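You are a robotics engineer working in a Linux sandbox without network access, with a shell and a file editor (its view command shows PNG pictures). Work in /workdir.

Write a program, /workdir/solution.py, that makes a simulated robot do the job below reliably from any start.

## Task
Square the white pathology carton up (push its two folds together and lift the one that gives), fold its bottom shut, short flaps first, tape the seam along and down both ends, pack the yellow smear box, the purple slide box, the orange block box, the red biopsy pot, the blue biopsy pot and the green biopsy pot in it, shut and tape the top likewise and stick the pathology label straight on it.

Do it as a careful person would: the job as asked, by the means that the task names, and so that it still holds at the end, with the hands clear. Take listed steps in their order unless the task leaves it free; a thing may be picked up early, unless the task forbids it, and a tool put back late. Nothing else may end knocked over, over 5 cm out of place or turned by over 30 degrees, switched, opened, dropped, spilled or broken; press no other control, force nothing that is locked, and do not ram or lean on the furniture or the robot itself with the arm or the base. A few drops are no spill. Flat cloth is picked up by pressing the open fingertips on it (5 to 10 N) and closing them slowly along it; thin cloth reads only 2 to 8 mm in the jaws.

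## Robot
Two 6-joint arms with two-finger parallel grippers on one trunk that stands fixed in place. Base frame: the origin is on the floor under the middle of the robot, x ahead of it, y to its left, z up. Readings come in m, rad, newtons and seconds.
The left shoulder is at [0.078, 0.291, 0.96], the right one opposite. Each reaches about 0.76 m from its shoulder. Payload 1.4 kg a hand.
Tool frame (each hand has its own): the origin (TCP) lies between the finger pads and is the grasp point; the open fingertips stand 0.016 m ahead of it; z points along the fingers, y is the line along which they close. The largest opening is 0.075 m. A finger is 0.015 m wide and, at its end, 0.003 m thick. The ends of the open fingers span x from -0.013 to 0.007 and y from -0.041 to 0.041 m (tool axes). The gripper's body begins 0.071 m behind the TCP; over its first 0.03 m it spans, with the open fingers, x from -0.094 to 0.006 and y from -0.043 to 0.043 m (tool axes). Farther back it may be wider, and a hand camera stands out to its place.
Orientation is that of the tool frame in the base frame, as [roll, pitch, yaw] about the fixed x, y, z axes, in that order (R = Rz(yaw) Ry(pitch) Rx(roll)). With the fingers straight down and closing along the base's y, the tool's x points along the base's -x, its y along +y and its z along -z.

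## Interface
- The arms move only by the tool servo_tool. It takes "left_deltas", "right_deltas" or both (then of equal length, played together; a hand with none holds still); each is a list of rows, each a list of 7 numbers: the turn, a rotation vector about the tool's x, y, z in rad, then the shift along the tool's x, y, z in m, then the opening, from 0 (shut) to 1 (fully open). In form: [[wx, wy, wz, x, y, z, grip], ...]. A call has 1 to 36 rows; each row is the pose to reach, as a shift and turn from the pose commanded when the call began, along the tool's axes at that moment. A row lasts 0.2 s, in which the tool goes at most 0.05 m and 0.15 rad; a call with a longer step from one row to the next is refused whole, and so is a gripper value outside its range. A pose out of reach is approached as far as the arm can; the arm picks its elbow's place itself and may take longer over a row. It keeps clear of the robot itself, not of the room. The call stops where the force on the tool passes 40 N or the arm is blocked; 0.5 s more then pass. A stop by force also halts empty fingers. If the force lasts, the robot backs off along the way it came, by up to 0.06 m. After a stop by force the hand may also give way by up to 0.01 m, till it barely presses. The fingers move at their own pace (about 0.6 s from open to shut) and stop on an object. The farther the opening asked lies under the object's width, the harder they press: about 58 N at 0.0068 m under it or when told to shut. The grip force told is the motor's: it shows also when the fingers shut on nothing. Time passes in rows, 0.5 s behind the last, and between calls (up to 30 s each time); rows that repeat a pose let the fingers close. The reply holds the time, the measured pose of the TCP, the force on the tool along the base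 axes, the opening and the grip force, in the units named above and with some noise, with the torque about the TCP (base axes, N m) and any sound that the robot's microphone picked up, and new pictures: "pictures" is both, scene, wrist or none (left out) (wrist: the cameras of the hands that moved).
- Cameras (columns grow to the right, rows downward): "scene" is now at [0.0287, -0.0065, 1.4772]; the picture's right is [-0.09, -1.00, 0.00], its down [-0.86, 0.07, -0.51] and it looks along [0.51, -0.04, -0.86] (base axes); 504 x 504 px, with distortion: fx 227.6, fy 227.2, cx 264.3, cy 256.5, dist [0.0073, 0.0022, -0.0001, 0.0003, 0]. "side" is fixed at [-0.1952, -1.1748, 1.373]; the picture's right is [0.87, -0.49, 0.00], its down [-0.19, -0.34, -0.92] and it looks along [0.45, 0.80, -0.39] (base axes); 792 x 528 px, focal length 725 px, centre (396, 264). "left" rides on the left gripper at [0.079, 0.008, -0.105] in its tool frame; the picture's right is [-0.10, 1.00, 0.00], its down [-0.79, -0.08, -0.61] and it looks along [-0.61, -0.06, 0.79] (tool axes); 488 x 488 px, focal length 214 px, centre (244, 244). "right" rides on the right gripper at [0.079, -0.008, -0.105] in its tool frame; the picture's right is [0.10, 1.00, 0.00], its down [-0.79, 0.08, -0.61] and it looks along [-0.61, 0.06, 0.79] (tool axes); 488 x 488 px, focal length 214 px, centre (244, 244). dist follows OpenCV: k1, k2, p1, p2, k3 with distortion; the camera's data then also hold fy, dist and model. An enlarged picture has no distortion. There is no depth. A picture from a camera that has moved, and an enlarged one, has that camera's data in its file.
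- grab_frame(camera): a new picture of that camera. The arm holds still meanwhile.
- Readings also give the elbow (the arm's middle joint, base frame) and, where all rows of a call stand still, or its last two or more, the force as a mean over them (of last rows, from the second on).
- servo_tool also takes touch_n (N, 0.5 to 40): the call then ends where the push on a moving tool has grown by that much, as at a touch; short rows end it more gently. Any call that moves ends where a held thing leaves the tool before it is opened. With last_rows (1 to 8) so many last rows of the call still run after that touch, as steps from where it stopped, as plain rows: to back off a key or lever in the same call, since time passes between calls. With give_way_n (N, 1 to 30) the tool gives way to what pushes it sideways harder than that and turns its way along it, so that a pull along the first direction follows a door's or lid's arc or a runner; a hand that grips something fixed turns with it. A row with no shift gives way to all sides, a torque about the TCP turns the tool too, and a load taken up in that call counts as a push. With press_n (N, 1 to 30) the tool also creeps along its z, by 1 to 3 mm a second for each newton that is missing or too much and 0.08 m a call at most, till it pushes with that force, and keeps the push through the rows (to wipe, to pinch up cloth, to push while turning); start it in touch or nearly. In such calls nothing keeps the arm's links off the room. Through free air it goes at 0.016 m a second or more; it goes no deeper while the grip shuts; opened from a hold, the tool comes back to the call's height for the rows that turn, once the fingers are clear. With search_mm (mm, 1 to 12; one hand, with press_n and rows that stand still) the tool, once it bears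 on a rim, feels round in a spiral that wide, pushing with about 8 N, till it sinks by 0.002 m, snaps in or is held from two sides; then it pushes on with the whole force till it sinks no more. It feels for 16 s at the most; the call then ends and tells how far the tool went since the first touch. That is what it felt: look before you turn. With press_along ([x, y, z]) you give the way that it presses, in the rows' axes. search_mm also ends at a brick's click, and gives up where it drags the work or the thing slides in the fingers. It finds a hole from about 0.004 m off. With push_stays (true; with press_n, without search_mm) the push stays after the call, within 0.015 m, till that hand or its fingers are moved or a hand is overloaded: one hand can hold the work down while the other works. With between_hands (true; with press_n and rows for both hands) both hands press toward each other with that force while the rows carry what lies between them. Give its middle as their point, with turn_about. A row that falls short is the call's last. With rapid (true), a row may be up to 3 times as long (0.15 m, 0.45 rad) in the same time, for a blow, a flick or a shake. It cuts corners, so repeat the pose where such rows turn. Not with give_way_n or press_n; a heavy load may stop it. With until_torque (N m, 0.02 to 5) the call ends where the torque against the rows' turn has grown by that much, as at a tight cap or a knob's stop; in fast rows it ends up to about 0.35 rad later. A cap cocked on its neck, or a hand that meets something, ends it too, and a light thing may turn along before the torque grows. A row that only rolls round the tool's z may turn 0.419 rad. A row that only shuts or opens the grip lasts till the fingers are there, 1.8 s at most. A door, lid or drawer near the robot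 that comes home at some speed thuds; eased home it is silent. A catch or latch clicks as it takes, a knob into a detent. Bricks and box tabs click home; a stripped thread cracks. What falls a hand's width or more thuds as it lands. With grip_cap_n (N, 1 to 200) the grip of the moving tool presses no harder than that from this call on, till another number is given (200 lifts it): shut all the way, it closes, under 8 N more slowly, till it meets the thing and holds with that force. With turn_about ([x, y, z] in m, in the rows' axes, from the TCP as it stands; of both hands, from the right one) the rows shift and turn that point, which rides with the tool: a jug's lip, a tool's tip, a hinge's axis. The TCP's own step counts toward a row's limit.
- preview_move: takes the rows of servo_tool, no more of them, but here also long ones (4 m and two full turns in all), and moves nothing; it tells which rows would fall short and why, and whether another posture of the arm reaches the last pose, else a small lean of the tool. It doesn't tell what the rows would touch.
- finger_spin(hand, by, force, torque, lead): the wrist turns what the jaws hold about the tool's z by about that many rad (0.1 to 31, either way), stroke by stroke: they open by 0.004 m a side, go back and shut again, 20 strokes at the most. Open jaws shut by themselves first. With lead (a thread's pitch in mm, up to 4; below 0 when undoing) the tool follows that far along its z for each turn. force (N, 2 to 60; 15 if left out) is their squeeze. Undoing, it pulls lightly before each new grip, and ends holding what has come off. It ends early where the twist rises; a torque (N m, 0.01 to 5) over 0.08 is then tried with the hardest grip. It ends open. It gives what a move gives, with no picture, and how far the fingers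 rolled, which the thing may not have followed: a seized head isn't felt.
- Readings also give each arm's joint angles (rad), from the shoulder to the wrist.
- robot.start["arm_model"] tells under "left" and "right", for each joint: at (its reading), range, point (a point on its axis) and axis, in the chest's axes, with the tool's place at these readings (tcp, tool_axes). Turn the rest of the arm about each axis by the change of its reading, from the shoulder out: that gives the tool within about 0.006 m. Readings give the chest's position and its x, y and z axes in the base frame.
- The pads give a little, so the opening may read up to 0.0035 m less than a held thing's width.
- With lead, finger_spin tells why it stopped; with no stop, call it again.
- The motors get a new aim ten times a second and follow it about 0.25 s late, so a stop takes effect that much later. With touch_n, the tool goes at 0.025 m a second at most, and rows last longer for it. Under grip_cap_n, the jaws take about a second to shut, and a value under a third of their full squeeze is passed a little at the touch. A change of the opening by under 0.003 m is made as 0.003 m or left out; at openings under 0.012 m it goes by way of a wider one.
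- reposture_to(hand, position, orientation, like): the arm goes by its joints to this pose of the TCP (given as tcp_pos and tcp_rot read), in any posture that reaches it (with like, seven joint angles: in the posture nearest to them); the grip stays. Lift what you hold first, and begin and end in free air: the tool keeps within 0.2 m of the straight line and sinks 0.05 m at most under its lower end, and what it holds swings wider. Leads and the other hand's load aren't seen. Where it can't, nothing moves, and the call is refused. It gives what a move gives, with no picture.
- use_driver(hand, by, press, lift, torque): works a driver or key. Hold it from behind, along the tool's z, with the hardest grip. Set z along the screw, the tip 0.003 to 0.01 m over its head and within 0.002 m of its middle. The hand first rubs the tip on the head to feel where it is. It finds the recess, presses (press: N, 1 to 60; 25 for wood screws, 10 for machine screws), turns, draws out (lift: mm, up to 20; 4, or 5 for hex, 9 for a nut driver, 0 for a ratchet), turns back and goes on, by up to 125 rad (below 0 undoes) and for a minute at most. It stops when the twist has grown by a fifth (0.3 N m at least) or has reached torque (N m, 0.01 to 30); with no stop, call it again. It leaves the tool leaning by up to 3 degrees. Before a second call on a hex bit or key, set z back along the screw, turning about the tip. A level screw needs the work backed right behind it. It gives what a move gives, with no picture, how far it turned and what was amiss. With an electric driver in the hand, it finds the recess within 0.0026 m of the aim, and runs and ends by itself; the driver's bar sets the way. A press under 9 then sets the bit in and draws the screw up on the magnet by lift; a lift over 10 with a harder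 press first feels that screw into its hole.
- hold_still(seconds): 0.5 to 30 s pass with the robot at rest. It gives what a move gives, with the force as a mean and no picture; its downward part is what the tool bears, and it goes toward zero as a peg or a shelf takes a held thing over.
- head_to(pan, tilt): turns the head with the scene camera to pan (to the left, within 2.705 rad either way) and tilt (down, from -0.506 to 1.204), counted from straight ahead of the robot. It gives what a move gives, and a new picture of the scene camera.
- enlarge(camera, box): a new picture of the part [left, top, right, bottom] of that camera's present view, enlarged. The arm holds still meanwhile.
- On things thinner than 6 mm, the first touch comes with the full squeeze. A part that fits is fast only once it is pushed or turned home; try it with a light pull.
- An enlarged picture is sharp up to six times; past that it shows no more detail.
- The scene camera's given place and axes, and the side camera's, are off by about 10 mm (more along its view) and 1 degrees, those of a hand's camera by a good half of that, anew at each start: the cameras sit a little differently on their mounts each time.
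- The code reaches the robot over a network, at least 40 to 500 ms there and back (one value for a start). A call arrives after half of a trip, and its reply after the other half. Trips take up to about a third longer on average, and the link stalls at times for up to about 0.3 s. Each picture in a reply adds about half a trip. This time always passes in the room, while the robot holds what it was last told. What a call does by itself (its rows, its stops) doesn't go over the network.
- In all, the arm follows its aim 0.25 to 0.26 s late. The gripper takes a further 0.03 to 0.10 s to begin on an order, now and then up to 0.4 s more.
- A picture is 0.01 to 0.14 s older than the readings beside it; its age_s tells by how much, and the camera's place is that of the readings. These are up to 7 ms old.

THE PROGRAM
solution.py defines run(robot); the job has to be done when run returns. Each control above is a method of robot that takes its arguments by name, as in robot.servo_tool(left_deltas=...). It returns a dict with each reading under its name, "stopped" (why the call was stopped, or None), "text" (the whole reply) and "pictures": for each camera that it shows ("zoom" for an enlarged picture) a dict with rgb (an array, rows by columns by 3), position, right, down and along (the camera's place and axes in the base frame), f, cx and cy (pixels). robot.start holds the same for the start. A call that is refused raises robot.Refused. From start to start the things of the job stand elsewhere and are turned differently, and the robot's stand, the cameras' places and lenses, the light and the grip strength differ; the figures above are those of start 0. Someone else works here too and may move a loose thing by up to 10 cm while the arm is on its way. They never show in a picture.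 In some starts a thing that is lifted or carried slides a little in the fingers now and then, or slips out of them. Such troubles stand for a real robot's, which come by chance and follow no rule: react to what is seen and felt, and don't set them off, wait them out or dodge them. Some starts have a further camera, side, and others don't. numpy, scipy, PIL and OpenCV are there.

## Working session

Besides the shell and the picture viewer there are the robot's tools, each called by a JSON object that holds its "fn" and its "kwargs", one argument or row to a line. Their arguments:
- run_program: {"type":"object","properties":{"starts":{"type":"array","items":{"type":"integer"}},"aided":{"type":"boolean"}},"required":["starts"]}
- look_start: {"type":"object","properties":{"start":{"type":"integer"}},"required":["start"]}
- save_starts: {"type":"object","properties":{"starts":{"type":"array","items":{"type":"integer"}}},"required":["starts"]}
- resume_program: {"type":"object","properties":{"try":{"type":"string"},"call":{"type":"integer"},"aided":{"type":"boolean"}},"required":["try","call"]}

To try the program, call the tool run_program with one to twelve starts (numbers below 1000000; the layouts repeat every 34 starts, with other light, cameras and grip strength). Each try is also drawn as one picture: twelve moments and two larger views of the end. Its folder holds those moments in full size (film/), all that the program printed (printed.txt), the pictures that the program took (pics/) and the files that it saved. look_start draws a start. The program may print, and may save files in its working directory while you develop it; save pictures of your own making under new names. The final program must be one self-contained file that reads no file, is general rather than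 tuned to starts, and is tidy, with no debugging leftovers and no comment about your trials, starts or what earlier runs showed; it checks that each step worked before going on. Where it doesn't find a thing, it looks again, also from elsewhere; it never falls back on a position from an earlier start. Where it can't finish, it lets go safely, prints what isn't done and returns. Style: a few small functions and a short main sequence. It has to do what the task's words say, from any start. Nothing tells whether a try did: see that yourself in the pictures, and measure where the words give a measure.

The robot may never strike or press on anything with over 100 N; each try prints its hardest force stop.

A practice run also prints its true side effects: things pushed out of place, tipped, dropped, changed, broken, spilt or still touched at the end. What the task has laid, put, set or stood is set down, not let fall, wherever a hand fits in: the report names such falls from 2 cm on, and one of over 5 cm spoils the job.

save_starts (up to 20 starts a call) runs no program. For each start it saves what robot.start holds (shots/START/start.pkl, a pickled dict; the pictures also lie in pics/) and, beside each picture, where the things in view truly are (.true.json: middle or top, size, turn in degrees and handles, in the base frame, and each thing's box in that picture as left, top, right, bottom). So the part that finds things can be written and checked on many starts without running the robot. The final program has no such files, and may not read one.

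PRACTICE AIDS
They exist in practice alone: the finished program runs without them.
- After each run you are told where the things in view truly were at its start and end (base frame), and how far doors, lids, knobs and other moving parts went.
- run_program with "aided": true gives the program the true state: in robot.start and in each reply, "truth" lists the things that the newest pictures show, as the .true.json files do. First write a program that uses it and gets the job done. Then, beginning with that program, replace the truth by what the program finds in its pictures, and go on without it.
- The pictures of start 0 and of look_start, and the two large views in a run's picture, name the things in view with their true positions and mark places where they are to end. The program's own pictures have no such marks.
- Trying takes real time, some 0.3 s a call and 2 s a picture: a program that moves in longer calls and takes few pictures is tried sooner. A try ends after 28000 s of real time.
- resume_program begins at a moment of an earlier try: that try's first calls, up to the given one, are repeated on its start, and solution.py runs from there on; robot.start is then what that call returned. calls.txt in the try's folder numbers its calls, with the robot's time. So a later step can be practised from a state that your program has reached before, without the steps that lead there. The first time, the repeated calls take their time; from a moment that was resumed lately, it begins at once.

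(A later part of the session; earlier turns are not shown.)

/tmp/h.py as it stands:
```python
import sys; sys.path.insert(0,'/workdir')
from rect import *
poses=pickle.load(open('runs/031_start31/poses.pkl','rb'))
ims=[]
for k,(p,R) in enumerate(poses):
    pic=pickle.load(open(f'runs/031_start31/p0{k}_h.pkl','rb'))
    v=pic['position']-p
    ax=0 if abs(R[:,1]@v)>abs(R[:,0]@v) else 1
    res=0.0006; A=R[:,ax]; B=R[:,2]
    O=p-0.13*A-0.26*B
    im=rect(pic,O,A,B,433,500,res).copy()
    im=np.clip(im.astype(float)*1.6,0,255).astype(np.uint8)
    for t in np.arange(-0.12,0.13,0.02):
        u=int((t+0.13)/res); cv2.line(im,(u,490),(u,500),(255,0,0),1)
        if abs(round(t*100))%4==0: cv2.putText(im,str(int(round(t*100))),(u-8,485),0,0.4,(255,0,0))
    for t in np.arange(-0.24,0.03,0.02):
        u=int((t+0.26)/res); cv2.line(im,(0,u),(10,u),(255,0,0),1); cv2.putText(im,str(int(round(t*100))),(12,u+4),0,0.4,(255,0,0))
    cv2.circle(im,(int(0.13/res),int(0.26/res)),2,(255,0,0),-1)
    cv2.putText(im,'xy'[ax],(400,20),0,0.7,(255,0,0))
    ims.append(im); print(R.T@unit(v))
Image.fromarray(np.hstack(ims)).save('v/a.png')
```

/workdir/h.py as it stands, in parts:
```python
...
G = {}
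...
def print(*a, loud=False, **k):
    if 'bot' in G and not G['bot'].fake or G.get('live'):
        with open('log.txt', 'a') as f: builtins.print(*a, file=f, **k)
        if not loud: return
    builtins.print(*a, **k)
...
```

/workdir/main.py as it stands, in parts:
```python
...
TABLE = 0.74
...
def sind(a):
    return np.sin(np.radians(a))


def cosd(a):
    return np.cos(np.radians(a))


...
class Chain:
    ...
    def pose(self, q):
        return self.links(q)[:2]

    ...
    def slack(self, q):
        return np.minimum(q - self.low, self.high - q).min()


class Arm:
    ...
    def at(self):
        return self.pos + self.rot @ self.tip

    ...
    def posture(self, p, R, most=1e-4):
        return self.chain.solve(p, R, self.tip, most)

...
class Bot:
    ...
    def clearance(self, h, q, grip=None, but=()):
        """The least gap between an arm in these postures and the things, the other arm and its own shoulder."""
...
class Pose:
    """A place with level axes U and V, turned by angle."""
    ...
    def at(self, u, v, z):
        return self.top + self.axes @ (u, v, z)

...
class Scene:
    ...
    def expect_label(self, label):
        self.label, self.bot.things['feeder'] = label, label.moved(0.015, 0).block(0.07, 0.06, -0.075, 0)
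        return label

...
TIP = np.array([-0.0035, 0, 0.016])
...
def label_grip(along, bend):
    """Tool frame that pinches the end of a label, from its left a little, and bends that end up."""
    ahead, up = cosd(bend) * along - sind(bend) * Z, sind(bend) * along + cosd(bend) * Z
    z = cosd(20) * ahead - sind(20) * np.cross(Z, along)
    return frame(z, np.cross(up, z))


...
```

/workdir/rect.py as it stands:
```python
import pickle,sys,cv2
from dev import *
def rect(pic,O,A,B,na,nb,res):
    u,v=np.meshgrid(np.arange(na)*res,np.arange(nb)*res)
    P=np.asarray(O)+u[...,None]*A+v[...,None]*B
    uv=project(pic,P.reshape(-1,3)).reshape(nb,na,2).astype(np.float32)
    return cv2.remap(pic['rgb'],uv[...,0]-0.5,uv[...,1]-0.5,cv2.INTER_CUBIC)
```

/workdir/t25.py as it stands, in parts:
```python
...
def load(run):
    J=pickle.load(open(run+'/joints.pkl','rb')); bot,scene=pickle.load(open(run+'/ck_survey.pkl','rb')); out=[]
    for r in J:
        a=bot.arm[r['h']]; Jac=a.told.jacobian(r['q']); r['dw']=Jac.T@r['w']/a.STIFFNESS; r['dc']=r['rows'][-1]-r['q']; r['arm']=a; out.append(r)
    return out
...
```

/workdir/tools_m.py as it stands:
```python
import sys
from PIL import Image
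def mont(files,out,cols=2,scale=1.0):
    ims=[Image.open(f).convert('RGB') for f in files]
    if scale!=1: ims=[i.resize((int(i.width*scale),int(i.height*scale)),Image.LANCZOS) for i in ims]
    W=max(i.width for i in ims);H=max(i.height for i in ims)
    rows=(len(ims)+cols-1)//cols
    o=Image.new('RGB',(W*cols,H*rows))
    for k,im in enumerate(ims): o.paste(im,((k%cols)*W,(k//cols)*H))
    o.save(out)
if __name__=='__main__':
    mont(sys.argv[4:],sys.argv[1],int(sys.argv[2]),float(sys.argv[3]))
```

```bash
cd /workdir && cp -r src old_src16 && grep -n -A40 "== tape2" runs/110_start59/log.txt | cut -c1-240; grep -E "gunback|turn " runs/110_start59/trace.txt | cut -c1-230 | tail -42
```

```text
167:== tape2 1016
168-   fit 196 tape gun 0.86/151 [398 -410 73] 
169-   fit 197 close 0.95/113 [398 -416 73 -3] 
170-   RETRY 1031 gunback return_g:1732 lay_gun:1685 put_down:1187 settle:388 a hand is held up
171-   fit 198 tape gun 0.84/150 [398 -411 75] 
172-   fit 199 close 0.96/113 [399 -414 73 -5] 
173-   fit 200 tape gun 0.97/148 [436 -250 4] 
174-
175-== gunback 1068
176-   fit 201 carton2 0.47/366 [510 -50 63 6 87 80 90 93] 
177-   fit 203 carton2 0.65/143 [514 -38 70 1 81 86 82 94] ftf=90 lbf=90 ltf=90 lw=89 rtf=90 rw=89
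178-   NOTE 1088 turn ['left hand out of reach, approached as far as the arm can: row 6 (row 6: the arm would meet the other arm; short by 0.009 m and 0.035 rad)']
179-   clasp 0.22
180-   204 squeezed  ftf=90 lbf=90 ltf=90 lw=89 rtf=90 rw=89 [0.488, -0.112, 0.792] 160.0 90 l[6 0 2] r[0 -1 1]
181-   clasp 0.226
182-   205 turned  ftf=90 lbf=90 ltf=90 lw=89 rbf=90 rtf=90 rw=89 [0.414, -0.026, 0.792] 112.0 90 l[-7 0 -1] r[0 3 2]
183-   fit 206 carton2 0.66/343 [485 5 22 0 68 93 6 84] 
184-
185-== turn 1096
186-   fit 207 label 0.95/129 [555 -394 -24] 
187-   RETRY 1098 stick stick_la:2004 take_lab:1982 approach:1173 way_in:1978 the label is out of reach
188-   NOTE 1102 stick ['left hand out of reach, approached as far as the arm can: row 1 (row 1: joint 4 at its end (1 is at the shoulder); short by 0.007 m and 0.0 rad)']
189-   fit 208 label 0.93/129 [555 -394 -24] 
190-   RETRY 1111 stick stick_la:2004 take_lab:1982 approach:1173 way_in:1978 the label is out of reach
191-   fit 209 label 0.94/129 [555 -394 -24] 
192-   RETRY 1123 stick stick_la:2004 take_lab:1982 approach:1173 way_in:1978 the label is out of reach
193-   fit 210 label 0.94/129 [555 -394 -24] 
194-   RETRY 1135 stick stick_la:2004 take_lab:1982 approach:1173 way_in:1978 the label is out of reach
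195-   fit 211 label 0.95/129 [555 -394 -24] 
196-   RETRY 1147 stick stick_la:2004 take_lab:1982 approach:1173 way_in:1978 the label is out of reach
197-   fit 212 label 0.94/129 [555 -394 -24] 
198-   RETRY 1159 stick stick_la:2004 take_lab:1982 approach:1173 way_in:1978 the label is out of reach
199-FAIL stick persist:2063 stick_la:2004 take_lab:1982 approach:1173 way_in:1978 the label is out of reach call 1169
1038 gunback withdraw:1203 l[248 571 1038]e[2 1 -1]F[0 0 0]w22 q[-99 11 140 126 153 -10][0 0 1 -2 0 0] 
1039 gunback withdraw:1203 l[246 566 1064]e[3 1 1]F[0 0 0]w22 q[-99 12 128 137 153 -10][0 0 0 -1 0 0] 
1040 gunback withdraw:1204 l[255 575 986]e[0 -1 0]F[0 0 0]w22 q[-99 13 158 109 153 -8][0 0 0 0 -1 0] 
1041 gunback put_down:1186 r[407 -388 800]e[0 0 -1]F[0 0 0]w22 q[-12 53 189 72 160 -128][0 0 0 -1 1 0] 
1042 gunback put_down:1187 r[407 -388 800]e[0 0 -1]F[0 0 0]w22 q[-12 53 189 72 159 -129][0 0 0 0 0 0] 
1043 gunback put_down:1188 r[407 -388 768]e[1 0 -1]F[0 0 0]w22 q[-12 61 192 62 159 -129][0 0 0 0 0 0] 
1044 gunback put_down:1190 r[414 -388 832]e[7 -1 6]F[0 0 0]w47 q[-12 47 184 81 159 -129][0 -1 -1 0 -1 0] 
1045 gunback withdraw:1208 r[288 -554 970]e[38 16 -30]F[0 0 0]w47 q[-80 19 164 109 159 -16][15 6 4 -7 0 -27] 
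1046 gunback withdraw:1208 r[251 -568 1000]e[1 2 0]F[0 0 0]w47 q[-95 12 160 116 159 11][1 0 1 0 0 0] 
1049 gunback take_gun:1666 r[388 -426 849]e[-18 -44 30]F[0 0 0]w68 q[-25 42 184 85 158 -103][-15 -6 -5 7 -1 28] 
1050 gunback take_gun:1666 r[406 -379 817]e[0 3 -2]F[0 0 0]w68 q[-10 48 189 78 158 -130][0 0 0 -1 -1 0] 
1052 gunback take_gun:1666 r[408 -383 812]e[0 2 -1]F[0 0 0]w68 q[-11 50 188 76 158 -129][0 0 1 -1 -1 0] 
1053 gunback take_gun:1666 r[410 -387 814]e[3 -1 1]F[0 0 0]w68 q[-11 51 187 77 160 -128][0 0 -1 0 1 1] 
1054 gunback take_gun:1666 r[407 -386 813]e[0 0 -1]F[0 0 0]w68 q[-11 51 188 77 159 -129][0 0 0 0 0 0] 
1055 gunback take_gun:1669 r[406 -386 763]e[-1 0 0]F[0 0 0]w68 q[-11 62 192 61 159 -129][0 0 0 1 0 0] 
1056 gunback take_gun:1670 r[407 -386 763]e[-1 0 -1]F[0 0 0]w68 q[-11 62 192 61 159 -129][0 0 0 1 0 0] 
1057 gunback take_gun:1670 r[406 -386 763]e[-1 0 -1]F[0 0 0]w68 q[-11 62 192 61 159 -129][0 0 0 1 0 0] 
1058 gunback take_gun:1671 r[408 -386 763]e[0 -1 -1]F[0 0 0]w22 q[-12 62 193 60 159 -128][0 0 0 0 0 1] 
1059 gunback take_gun:1674 r[412 -387 798]e[4 -1 0]F[0 0 0]w22 q[-12 54 189 70 159 -128][0 0 0 -2 0 1] 
1060 gunback put_down:1186 r[471 -247 802]e[-1 1 -2]F[0 0 0]w22 q[13 87 130 99 158 15][0 1 0 0 -1 0] 
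1061 gunback put_down:1187 r[473 -249 802]e[0 -1 -2]F[0 0 0]w22 q[13 86 130 98 160 15][0 0 0 -1 1 0] 
1062 gunback put_down:1187 r[473 -248 803]e[0 0 -1]F[0 0 0]w22 q[13 86 129 99 159 15][0 0 0 0 0 0] 
1063 gunback put_down:1188 r[472 -248 772]e[0 0 0]F[0 0 0]w22 q[13 91 133 90 159 15][0 0 0 0 0 0] 
1064 gunback put_down:1190 r[481 -246 839]e[9 2 10]F[0 0 0]w60 q[13 81 124 106 159 15][0 -2 -2 -1 0 0] 
1065 gunback return_g:1733 r[467 -249 824]e[-5 -1 -5]F[0 0 0]w60 q[13 84 126 107 159 15][0 1 1 1 0 0] 
1066 gunback return_g:1733 r[247 -573 999]e[-3 -3 -1]F[0 0 0]w60 q[-96 13 160 116 161 11][0 0 0 -1 2 0] 
1075 turn clasp:1576 l[361 -66 837]e[-3 1 -3]F[0 0 0]w75 q[110 89 109 110 231 202][0 1 0 0 0 0] 
1076 turn clasp:1576 r[584 -325 872]e[-26 -170 31]F[0 0 0]w75 q[-21 94 87 126 81 -92][-24 -28 27 -6 27 36] 
1077 turn clasp:1576 r[609 -151 837]e[-1 4 -4]F[0 0 0]w75 q[3 123 60 131 54 -128][1 1 0 -1 0 0] 
1080 turn clasp:1576 l[364 -65 839]e[-1 -1 -1]F[0 0 0]w75 q[110 88 110 110 231 203][1 0 0 0 0 1] 
1081 turn clasp:1576 r[613 -149 839]e[1 3 -1]F[0 0 0]w75 q[3 123 58 131 54 -127][0 1 -1 0 0 0] 
1082 turn clasp:1576 l[364 -64 840]e[-1 0 -1]F[0 0 0]w75 q[110 87 112 108 231 201][0 -1 2 -1 0 -1] r[610 -153 835]e[-2 -1 -5]F[0 0 0]w75 q[3 121 63 129 55 -125][0 -1 3 -2 1 1] 
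1083 turn clasp:1576 l[364 -65 840]e[-2 -1 0]F[0 0 0]w75 q[110 87 111 109 230 202][0 -1 1 -1 -1 0] r[614 -152 842]e[2 0 2]F[0 0 0]w75 q[3 124 56 132 54 -127][0 1 -3 1 0 0] 
1084 turn clasp:1576 l[367 -66 844]e[1 -2 3]F[0 0 0]w75 q[109 89 107 112 231 203][0 1 -3 2 0 1] r[610 -151 838]e[-2 1 -3]F[0 0 0]w75 q[3 122 62 130 54 -127][0 0 2 -1 -1 0] 
1085 turn clasp:1578 l[378 -52 831]e[2 1 3]F[0 0 0]w75 q[106 89 113 106 233 203][0 0 -2 2 0 1] r[605 -137 818]e[-6 0 -10]F[0 0 0]w75 q[6 126 61 127 54 -123][0 1 2 0 0 0] 
1086 turn clasp:1579 l[375 -53 827]e[-1 0 -1]F[0 0 0]w75 q[106 88 116 104 232 201][0 0 0 0 0 -1] r[614 -138 830]e[3 -1 3]F[0 0 0]w75 q[6 125 58 127 55 -124][0 0 -1 0 1 0] 
1087 turn clasp:1579 r[611 -137 831]e[0 0 3]F[0 0 0]w75 q[6 124 59 127 54 -124][0 -1 0 1 0 0] 
1088 turn carry_cl:1586 l[393 -57 830]e[6 0 2]F[5 -2 0]w75 q[104 93 106 106 234 201][-1 0 0 -2 1 -1] r[599 -134 829]e[0 -1 1]F[-5 2 0]w75 q[6 124 61 132 54 -128][0 -1 1 0 -1 0] 
1090 turn carry_cl:1586 l[387 85 827]e[-7 0 -1]F[2 -5 0]w75 q[73 17 236 -19 183 75][0 -1 -2 6 -3 0] r[471 -124 830]e[0 3 2]F[-2 5 0]w75 q[29 34 242 -61 110 7][0 0 0 -1 -1 0] 
1092 turn unclasp:1593 l[378 118 875]e[-5 4 -2]F[0 0 0]w75 q[67 -4 235 5 180 69][-1 1 -4 9 -2 -1] r[482 -155 880]e[1 0 2]F[0 0 0]w75 q[20 18 235 -34 103 0][0 0 0 -1 0 0] 
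1093 turn turn_box:1626 l[230 601 1010]e[7 4 25]F[0 0 0]w75 q[-94 17 145 118 161 -7][5 3 -13 9 7 1] 
1094 turn turn_box:1626 r[224 -599 984]e[1 -2 -1]F[0 0 0]w75 q[-96 13 160 115 159 11][0 0 0 -1 0 0] 
```

```bash
cd /workdir && grep -A14 "== turn" runs/110_start54/log.txt | cut -c1-240; grep -E " stick " runs/110_start54/trace.txt | cut -c1-200 | head -32; ls runs/110_start54 | grep -v -E "^p[0-9]|^ck_"
```

```text
== turn 1174
   fit 212 label 0.98/126 [365 -341 0] 
   bend 56
   fit 213 close 0.85/110 [364 -343 0 -1] 
   bend 56
   bend 56
   bend 56
   214 at r[-1 -3 -1]   NOTE 1186 stick ['stopped in row 2 (right hand): the force on the tool passed its limit at 66 N (the readings are from after the stop); the commanded pose is now the measured one']
   RETRY 1186 stick stick_la:2004 take_lab:1988 stopped in row 2 (right hand): the force on the tool passed 
   fit 215 label 0.75/126 [365 -342 1] 
   bend 56
   fit 216 close 0.76/114 [364 -344 1 1] 
   bend 56
   bend 56
   bend 56
1177 stick take_lab:1982 r[310 -330 876]e[0 -2 2]F[0 0 0]w60 q[2 -59 275 41 196 156][-2 -1 0 0 -1 -1] 
1179 stick take_lab:1982 r[309 -329 876]e[0 0 3]F[0 0 0]w60 q[1 -60 276 40 195 155][0 -1 0 0 -1 -1] 
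1180 stick take_lab:1982 r[309 -330 875]e[0 0 1]F[0 0 0]w60 q[1 -59 276 40 196 156][0 -1 0 1 0 0] 
1181 stick take_lab:1984 r[329 -342 813]e[-1 2 1]F[0 0 0]w60 q[-6 -22 288 -11 192 149][1 -1 1 0 0 0] 
1182 stick take_lab:1985 r[329 -344 811]e[-1 -1 -1]F[0 0 0]w60 q[-7 -21 288 -12 191 148][-1 0 1 -1 -1 -1] 
1183 stick take_lab:1985 r[329 -346 812]e[-1 -3 -1]F[0 0 0]w60 q[-7 -21 288 -11 193 150][0 0 0 1 1 1] 
1185 stick take_lab:1987 r[326 -347 810]e[-4 -3 -3]F[0 0 0]w26 q[-7 -21 288 -10 193 150][0 0 0 2 1 1] 
1186 stick take_lab:1988 r[340 -348 828]e[10 -5 4]F[0 0 0]w0 q[-7 -26 286 -11 193 150][-1 2 1 -9 1 1] 
1187 stick withdraw:1200 l[224 598 988]e[0 0 0]F[0 0 0]w75 q[-96 15 155 113 156 -7][0 0 0 0 0 0] 
1188 stick withdraw:1203 l[222 594 1013]e[1 0 2]F[0 0 0]w75 q[-96 14 147 122 156 -7][0 0 0 0 0 0] 
1189 stick withdraw:1203 l[219 591 1033]e[2 1 -1]F[0 0 0]w75 q[-96 14 138 130 156 -7][0 0 1 -1 0 0] 
1190 stick withdraw:1203 l[217 587 1059]e[2 1 2]F[0 0 0]w75 q[-96 15 126 140 156 -7][0 0 0 -1 0 0] 
1191 stick withdraw:1200 r[339 -349 827]e[-1 0 -1]F[0 0 0]w22 q[-7 -26 287 -10 193 151][0 0 0 1 0 0] 
1192 stick withdraw:1203 r[324 -344 843]e[-4 -2 -4]F[0 0 0]w22 q[-5 -41 286 8 195 153][-1 0 1 1 0 -1] 
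1193 stick withdraw:1203 r[314 -335 863]e[-4 0 -3]F[0 0 0]w22 q[1 -55 282 28 198 158][0 0 0 2 0 0] 
1194 stick withdraw:1203 r[304 -327 883]e[-2 0 -2]F[0 0 0]w22 q[6 -66 277 45 201 162][0 1 -1 2 0 1] 
1195 stick withdraw:1204 l[222 597 982]e[-1 -1 -3]F[0 0 0]w75 q[-96 16 157 112 157 -7][0 0 1 -1 0 0] 
1196 stick withdraw:1204 r[251 -575 980]e[-3 1 -6]F[0 0 0]w22 q[-91 15 159 119 166 2][1 1 1 0 4 1] 
1199 stick take_lab:1982 r[301 -328 868]e[-9 1 -6]F[0 0 0]w60 q[2 -58 276 44 195 155][0 0 0 4 0 0] 
1201 stick take_lab:1982 r[309 -329 876]e[-1 0 1]F[0 0 0]w60 q[2 -60 276 40 196 156][0 -1 0 1 1 1] 
1202 stick take_lab:1982 r[300 -330 870]e[-8 1 -5]F[0 0 0]w60 q[2 -60 276 44 196 157][1 0 0 4 1 2] 
1203 stick take_lab:1982 r[303 -329 872]e[-5 2 -4]F[0 0 0]w60 q[1 -60 276 42 196 155][1 0 0 2 0 0] 
1204 stick take_lab:1982 r[308 -331 874]e[0 0 -1]F[0 0 0]w60 q[0 -58 275 41 195 154][-1 1 -1 0 -1 -1] 
1205 stick take_lab:1982 r[310 -332 877]e[2 -1 2]F[0 0 0]w60 q[1 -59 276 40 196 155][0 0 -1 0 0 0] 
1206 stick take_lab:1984 r[327 -345 812]e[-3 -2 -2]F[0 0 0]w60 q[-8 -23 289 -12 191 147][-1 0 1 -1 0 -1] 
1207 stick take_lab:1985 r[327 -344 811]e[-3 0 -3]F[0 0 0]w60 q[-7 -22 289 -11 191 149][0 1 1 -1 0 0] 
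1208 stick take_lab:1985 r[329 -346 814]e[0 -2 0]F[0 0 0]w60 q[-7 -22 288 -11 192 147][0 0 0 0 0 -1] 
1210 stick take_lab:1987 r[329 -346 815]e[0 -2 1]F[0 0 0]w26 q[-7 -23 288 -10 192 147][0 0 0 0 0 -1] 
1211 stick take_lab:1988 r[337 -346 832]e[8 -2 6]F[0 0 0]w0 q[-7 -29 286 -7 192 148][0 -1 1 -6 1 0] 
1212 stick withdraw:1200 l[222 596 981]e[0 0 0]F[0 0 0]w75 q[-96 16 158 112 157 -7][0 0 0 0 0 0] 
1213 stick withdraw:1203 l[222 595 1006]e[3 3 2]F[0 0 0]w75 q[-95 15 148 120 157 -7][0 0 -1 -1 0 0] 
1214 stick withdraw:1203 l[220 590 1028]e[3 2 1]F[0 0 0]w75 q[-95 15 140 129 157 -7][0 0 0 -1 0 0] 
calls.txt
film
film.png
joints.pkl
log.txt
pics
printed.txt
solution.py
trace.txt
```

```bash
cd /workdir && grep -E "gunback" runs/110_start59/trace.txt | cut -c1-200 | sed -n 6,16p; grep -A34 "== turn" runs/110_start54/log.txt | tail -20 | cut -c1-200; grep -E " stick take_lab:198[5-9]|stick take_lab:199" runs/110_start54/trace.txt | tail -7 | cut -c1-200;  ls runs/110_start54/p2[12]*png; python tools_m.py v/a.png 3 0.6 runs/110_start54/p21[3-9]*.png runs/110_start54/p22[0-3]*.png
```

```text
1025 gunback take_gun:1666 r[408 -388 817]e[2 0 1]F[0 0 0]w68 q[-12 50 187 78 159 -128][0 0 -1 0 0 1] 
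1026 gunback take_gun:1669 r[406 -387 766]e[-1 1 0]F[0 0 0]w68 q[-12 61 193 61 159 -128][0 0 0 0 -1 1] 
1027 gunback take_gun:1670 r[407 -389 766]e[0 -1 0]F[0 0 0]w68 q[-12 61 192 61 160 -128][0 0 0 0 0 0] 
1028 gunback take_gun:1671 r[407 -389 766]e[0 -1 0]F[0 0 0]w22 q[-12 61 192 61 160 -129][0 0 0 0 0 0] 
1029 gunback take_gun:1674 r[411 -390 803]e[4 -2 2]F[0 0 0]w22 q[-12 53 188 72 160 -128][0 0 -1 0 1 0] 
1030 gunback put_down:1186 r[474 -247 851]e[2 1 47]F[0 0 0]w22 q[11 78 125 109 154 15][-2 -9 -4 10 -5 -1] 
1031 gunback put_down:1187 r[512 -231 833]e[40 17 29]F[0 0 0]w22 q[12 81 126 89 150 14][-1 -6 -3 -10 -9 -1] 
1032 gunback withdraw:1203 r[517 -230 866]e[5 2 -1]F[0 0 0]w22 q[12 78 117 100 149 15][0 1 -1 -1 -1 0] 
1033 gunback withdraw:1203 r[516 -230 902]e[4 1 -1]F[0 0 0]w22 q[12 76 106 113 149 15][0 1 0 -1 -1 0] 
1034 gunback withdraw:1203 r[516 -230 936]e[4 1 -1]F[0 0 0]w22 q[12 77 92 126 149 15][0 0 0 -2 -1 0] 
1035 gunback withdraw:1203 r[513 -230 972]e[1 1 0]F[0 0 0]w22 q[12 82 69 146 149 15][0 -1 1 -1 -1 0] 
   bend 56
   217 at l[-1 -1 -5]   NOTE 1211 stick ['stopped in row 3 (right hand): the force on the tool passed its limit at 48 N (the readings are from after the stop); the commanded pose is now the measured o
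   RETRY 1211 stick stick_la:2004 take_lab:1988 stopped in row 3 (right hand): the force on the tool passed 
   fit 218 label 0.78/126 [365 -343 1] 
   bend 56
   fit 219 close 0.76/110 [364 -343 1 1] 
   bend 56
   bend 56
   bend 56
   220 at   221 shut r[5 -3 9]   222 up   fit 223 carton2 0.67/390 [493 31 20 2 89 86 87 93] ftf=90 ltf=90 lw=89
   fit 225 held 1.00/53 [-4 5 1 -37 1 -5] 
   [-0.004  0.005  0.001] [-0.037  0.001 -0.005] {'name': 'pathology label', 'centre': [0.452, 0.044, 0.912], 'size': [0.076, 0.114, 0.0], 'yaw': 20.0, 'tilt': 55, 'foot_top_z': [0.866, 0.958]}
   226 laid r[0 3 7]
== stick 1256
   fit 228 stuck la 1.00/81 [465 18 110] 
   fit 230 stuck la 1.00/59 [465 18 110] 
   231 rubbed l[2 -18 6]   fit 233 stuck la 1.00/81 [476 37 102] 
   {'name': 'pathology label', 'centre': [0.476, 0.037, 0.845], 'size': [0.076, 0.114, 0.0], 'yaw': 12.0, 'tilt': 0, 'foot_top_z': [0.845, 0.845]}

== rub 1281
1210 stick take_lab:1987 r[329 -346 815]e[0 -2 1]F[0 0 0]w26 q[-7 -23 288 -10 192 147][0 0 0 0 0 -1] 
1211 stick take_lab:1988 r[337 -346 832]e[8 -2 6]F[0 0 0]w0 q[-7 -29 286 -7 192 148][0 -1 1 -6 1 0] 
1229 stick take_lab:1985 r[331 -344 815]e[2 0 1]F[0 0 0]w60 q[-7 -22 288 -12 191 148][0 0 0 -1 0 1] 
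1230 stick take_lab:1985 r[328 -346 814]e[-1 -2 0]F[0 0 0]w60 q[-7 -23 288 -11 192 147][0 0 0 0 1 -1] 
1232 stick take_lab:1987 r[326 -346 813]e[-3 -2 -2]F[0 0 0]w26 q[-8 -23 288 -10 191 147][-1 0 0 0 0 -1] 
1233 stick take_lab:1988 r[335 -347 835]e[5 -3 9]F[0 0 0]w0 q[-8 -32 285 -2 192 147][-1 -3 0 -1 1 0] 
1235 stick take_lab:1990 r[359 -346 944]e[0 -3 0]F[0 0 0]w0 q[-6 -43 241 58 192 149][-1 0 0 0 0 0] 
runs/110_start54/p210_turned.png
runs/110_start54/p211_fit_carton2.png
runs/110_start54/p212_fit_label.png
runs/110_start54/p213_fit_close.png
runs/110_start54/p214_at.png
runs/110_start54/p215_fit_label.png
runs/110_start54/p216_fit_close.png
runs/110_start54/p217_at.png
runs/110_start54/p218_fit_label.png
runs/110_start54/p219_fit_close.png
runs/110_start54/p220_at.png
runs/110_start54/p221_shut.png
runs/110_start54/p222_up.png
runs/110_start54/p223_fit_carton2.png
runs/110_start54/p224_fit_carton2.png
runs/110_start54/p225_fit_held.png
runs/110_start54/p226_laid.png
runs/110_start54/p227_fit_carton2.png
runs/110_start54/p228_fit_stuck.png
runs/110_start54/p229_fit_carton2.png
```

View /workdir/v/a.png

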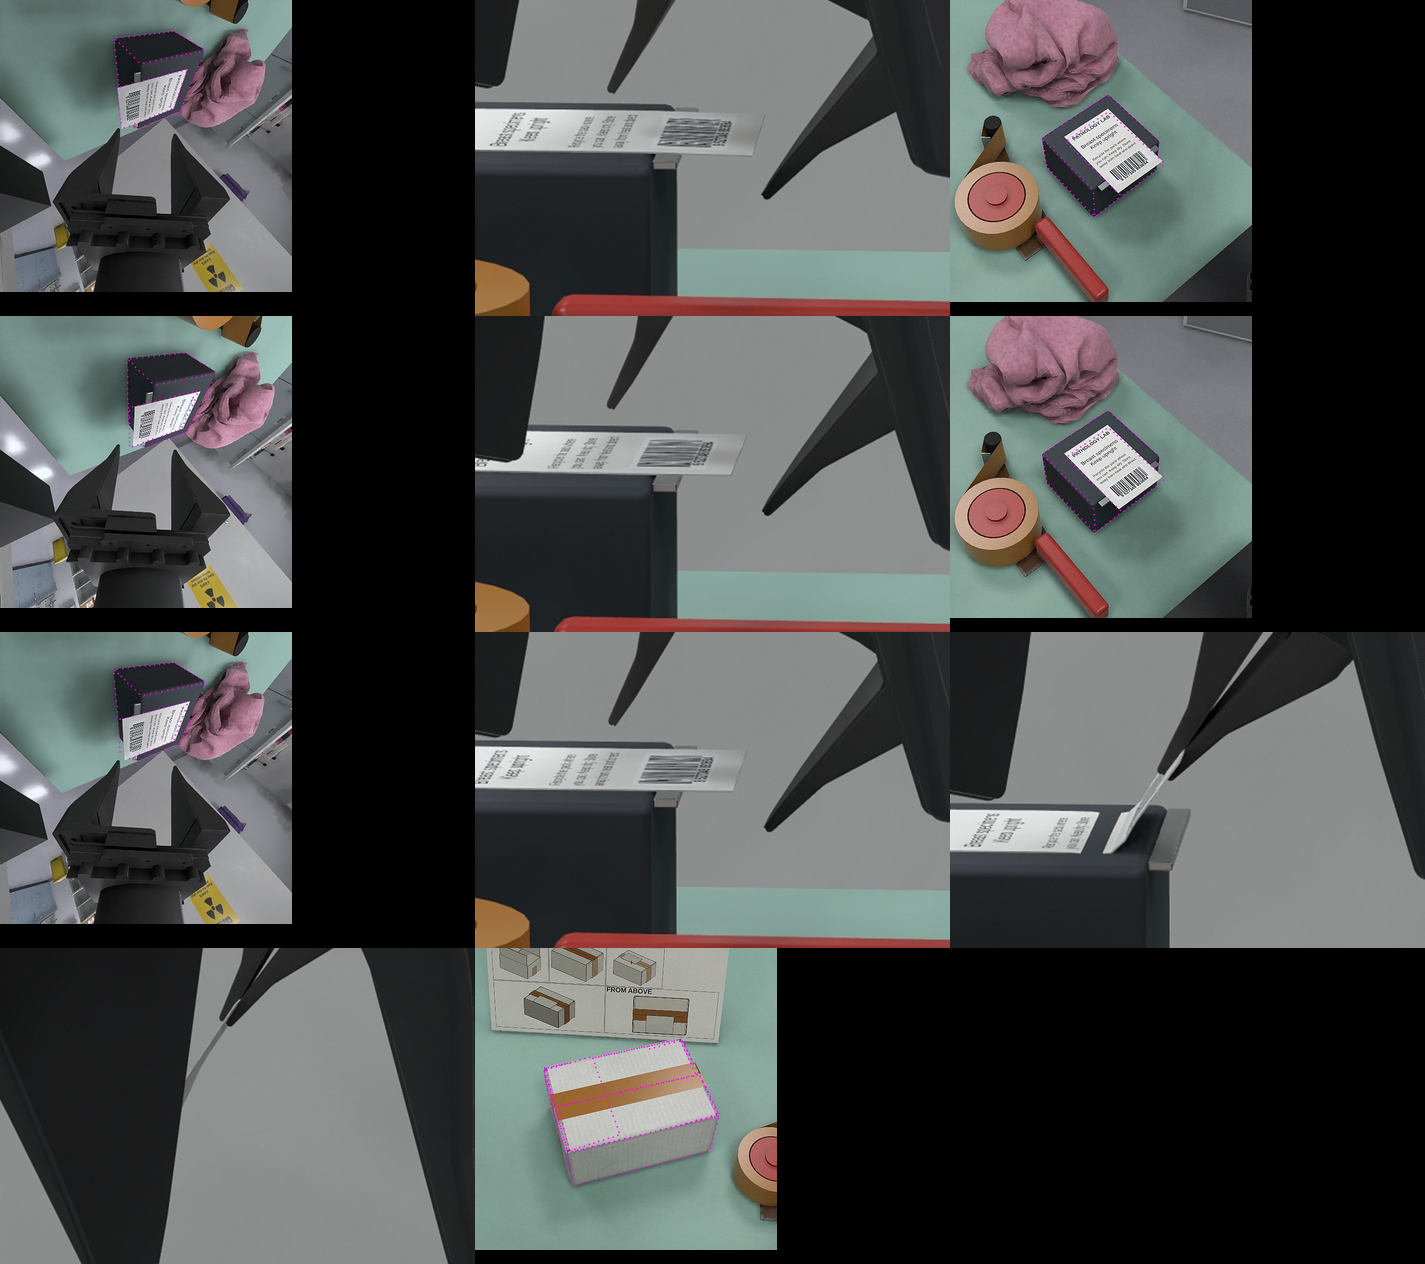

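```bash
cd /workdir && cat > s16.py <<'E'
import pickle, sys, h
from h import *
bot, scene = pickle.load(open('runs/110_start59/ck_turn.pkl', 'rb')); G.update(bot=bot, scene=scene); m.dev = lambda *a: None
arm = bot.arm['right']; arm.tip = TIP; label = Pose((0.555, -0.394), -24, TABLE + 0.075); scene.expect_label(label)
for bend in (40, 48, 56, 64, 72):
    R = label_grip(label.U, bend)
    p = label.at(0.014 * cosd(bend) + 0.018 * sind(bend) - 0.057, 0, 0.018 * cosd(bend) - 0.014 * sind(bend))
    way = [(p - back * R[:, 2] + up * Z, R, 0.8) for back, up in ((0.04, 0.03), (0.03, 0), (0, 0))]
    qs = [arm.posture(*pose[:2]) for pose in way + [(p + 0.13 * Z + 0.03 * label.U, R)]]
    builtins.print(bend, [None if q is None else (round(arm.chain.slack(q), 2), round(float(bot.clearance('right', q, 0.8, ['feeder'])), 3)) for q in qs], qs[2])
E
python s16.py; python tools_m.py v/a.png 3 0.7 runs/110_start59/p19[7-9]*.png runs/110_start59/p200*.png runs/110_start59/p207*.png runs/110_start59/p205*.png
```

```text
40 [None, None, (np.float64(0.04), 0.053), (np.float64(0.07), 0.145)] [ 0.009  0.468  2.254 -0.278  2.248  2.018]
48 [None, None, None, (np.float64(0.05), 0.153)] None
56 [None, None, None, (np.float64(0.04), 0.161)] None
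64 [None, None, None, (np.float64(0.04), 0.162)] None
72 [None, None, None, (np.float64(0.05), 0.162)] None
```

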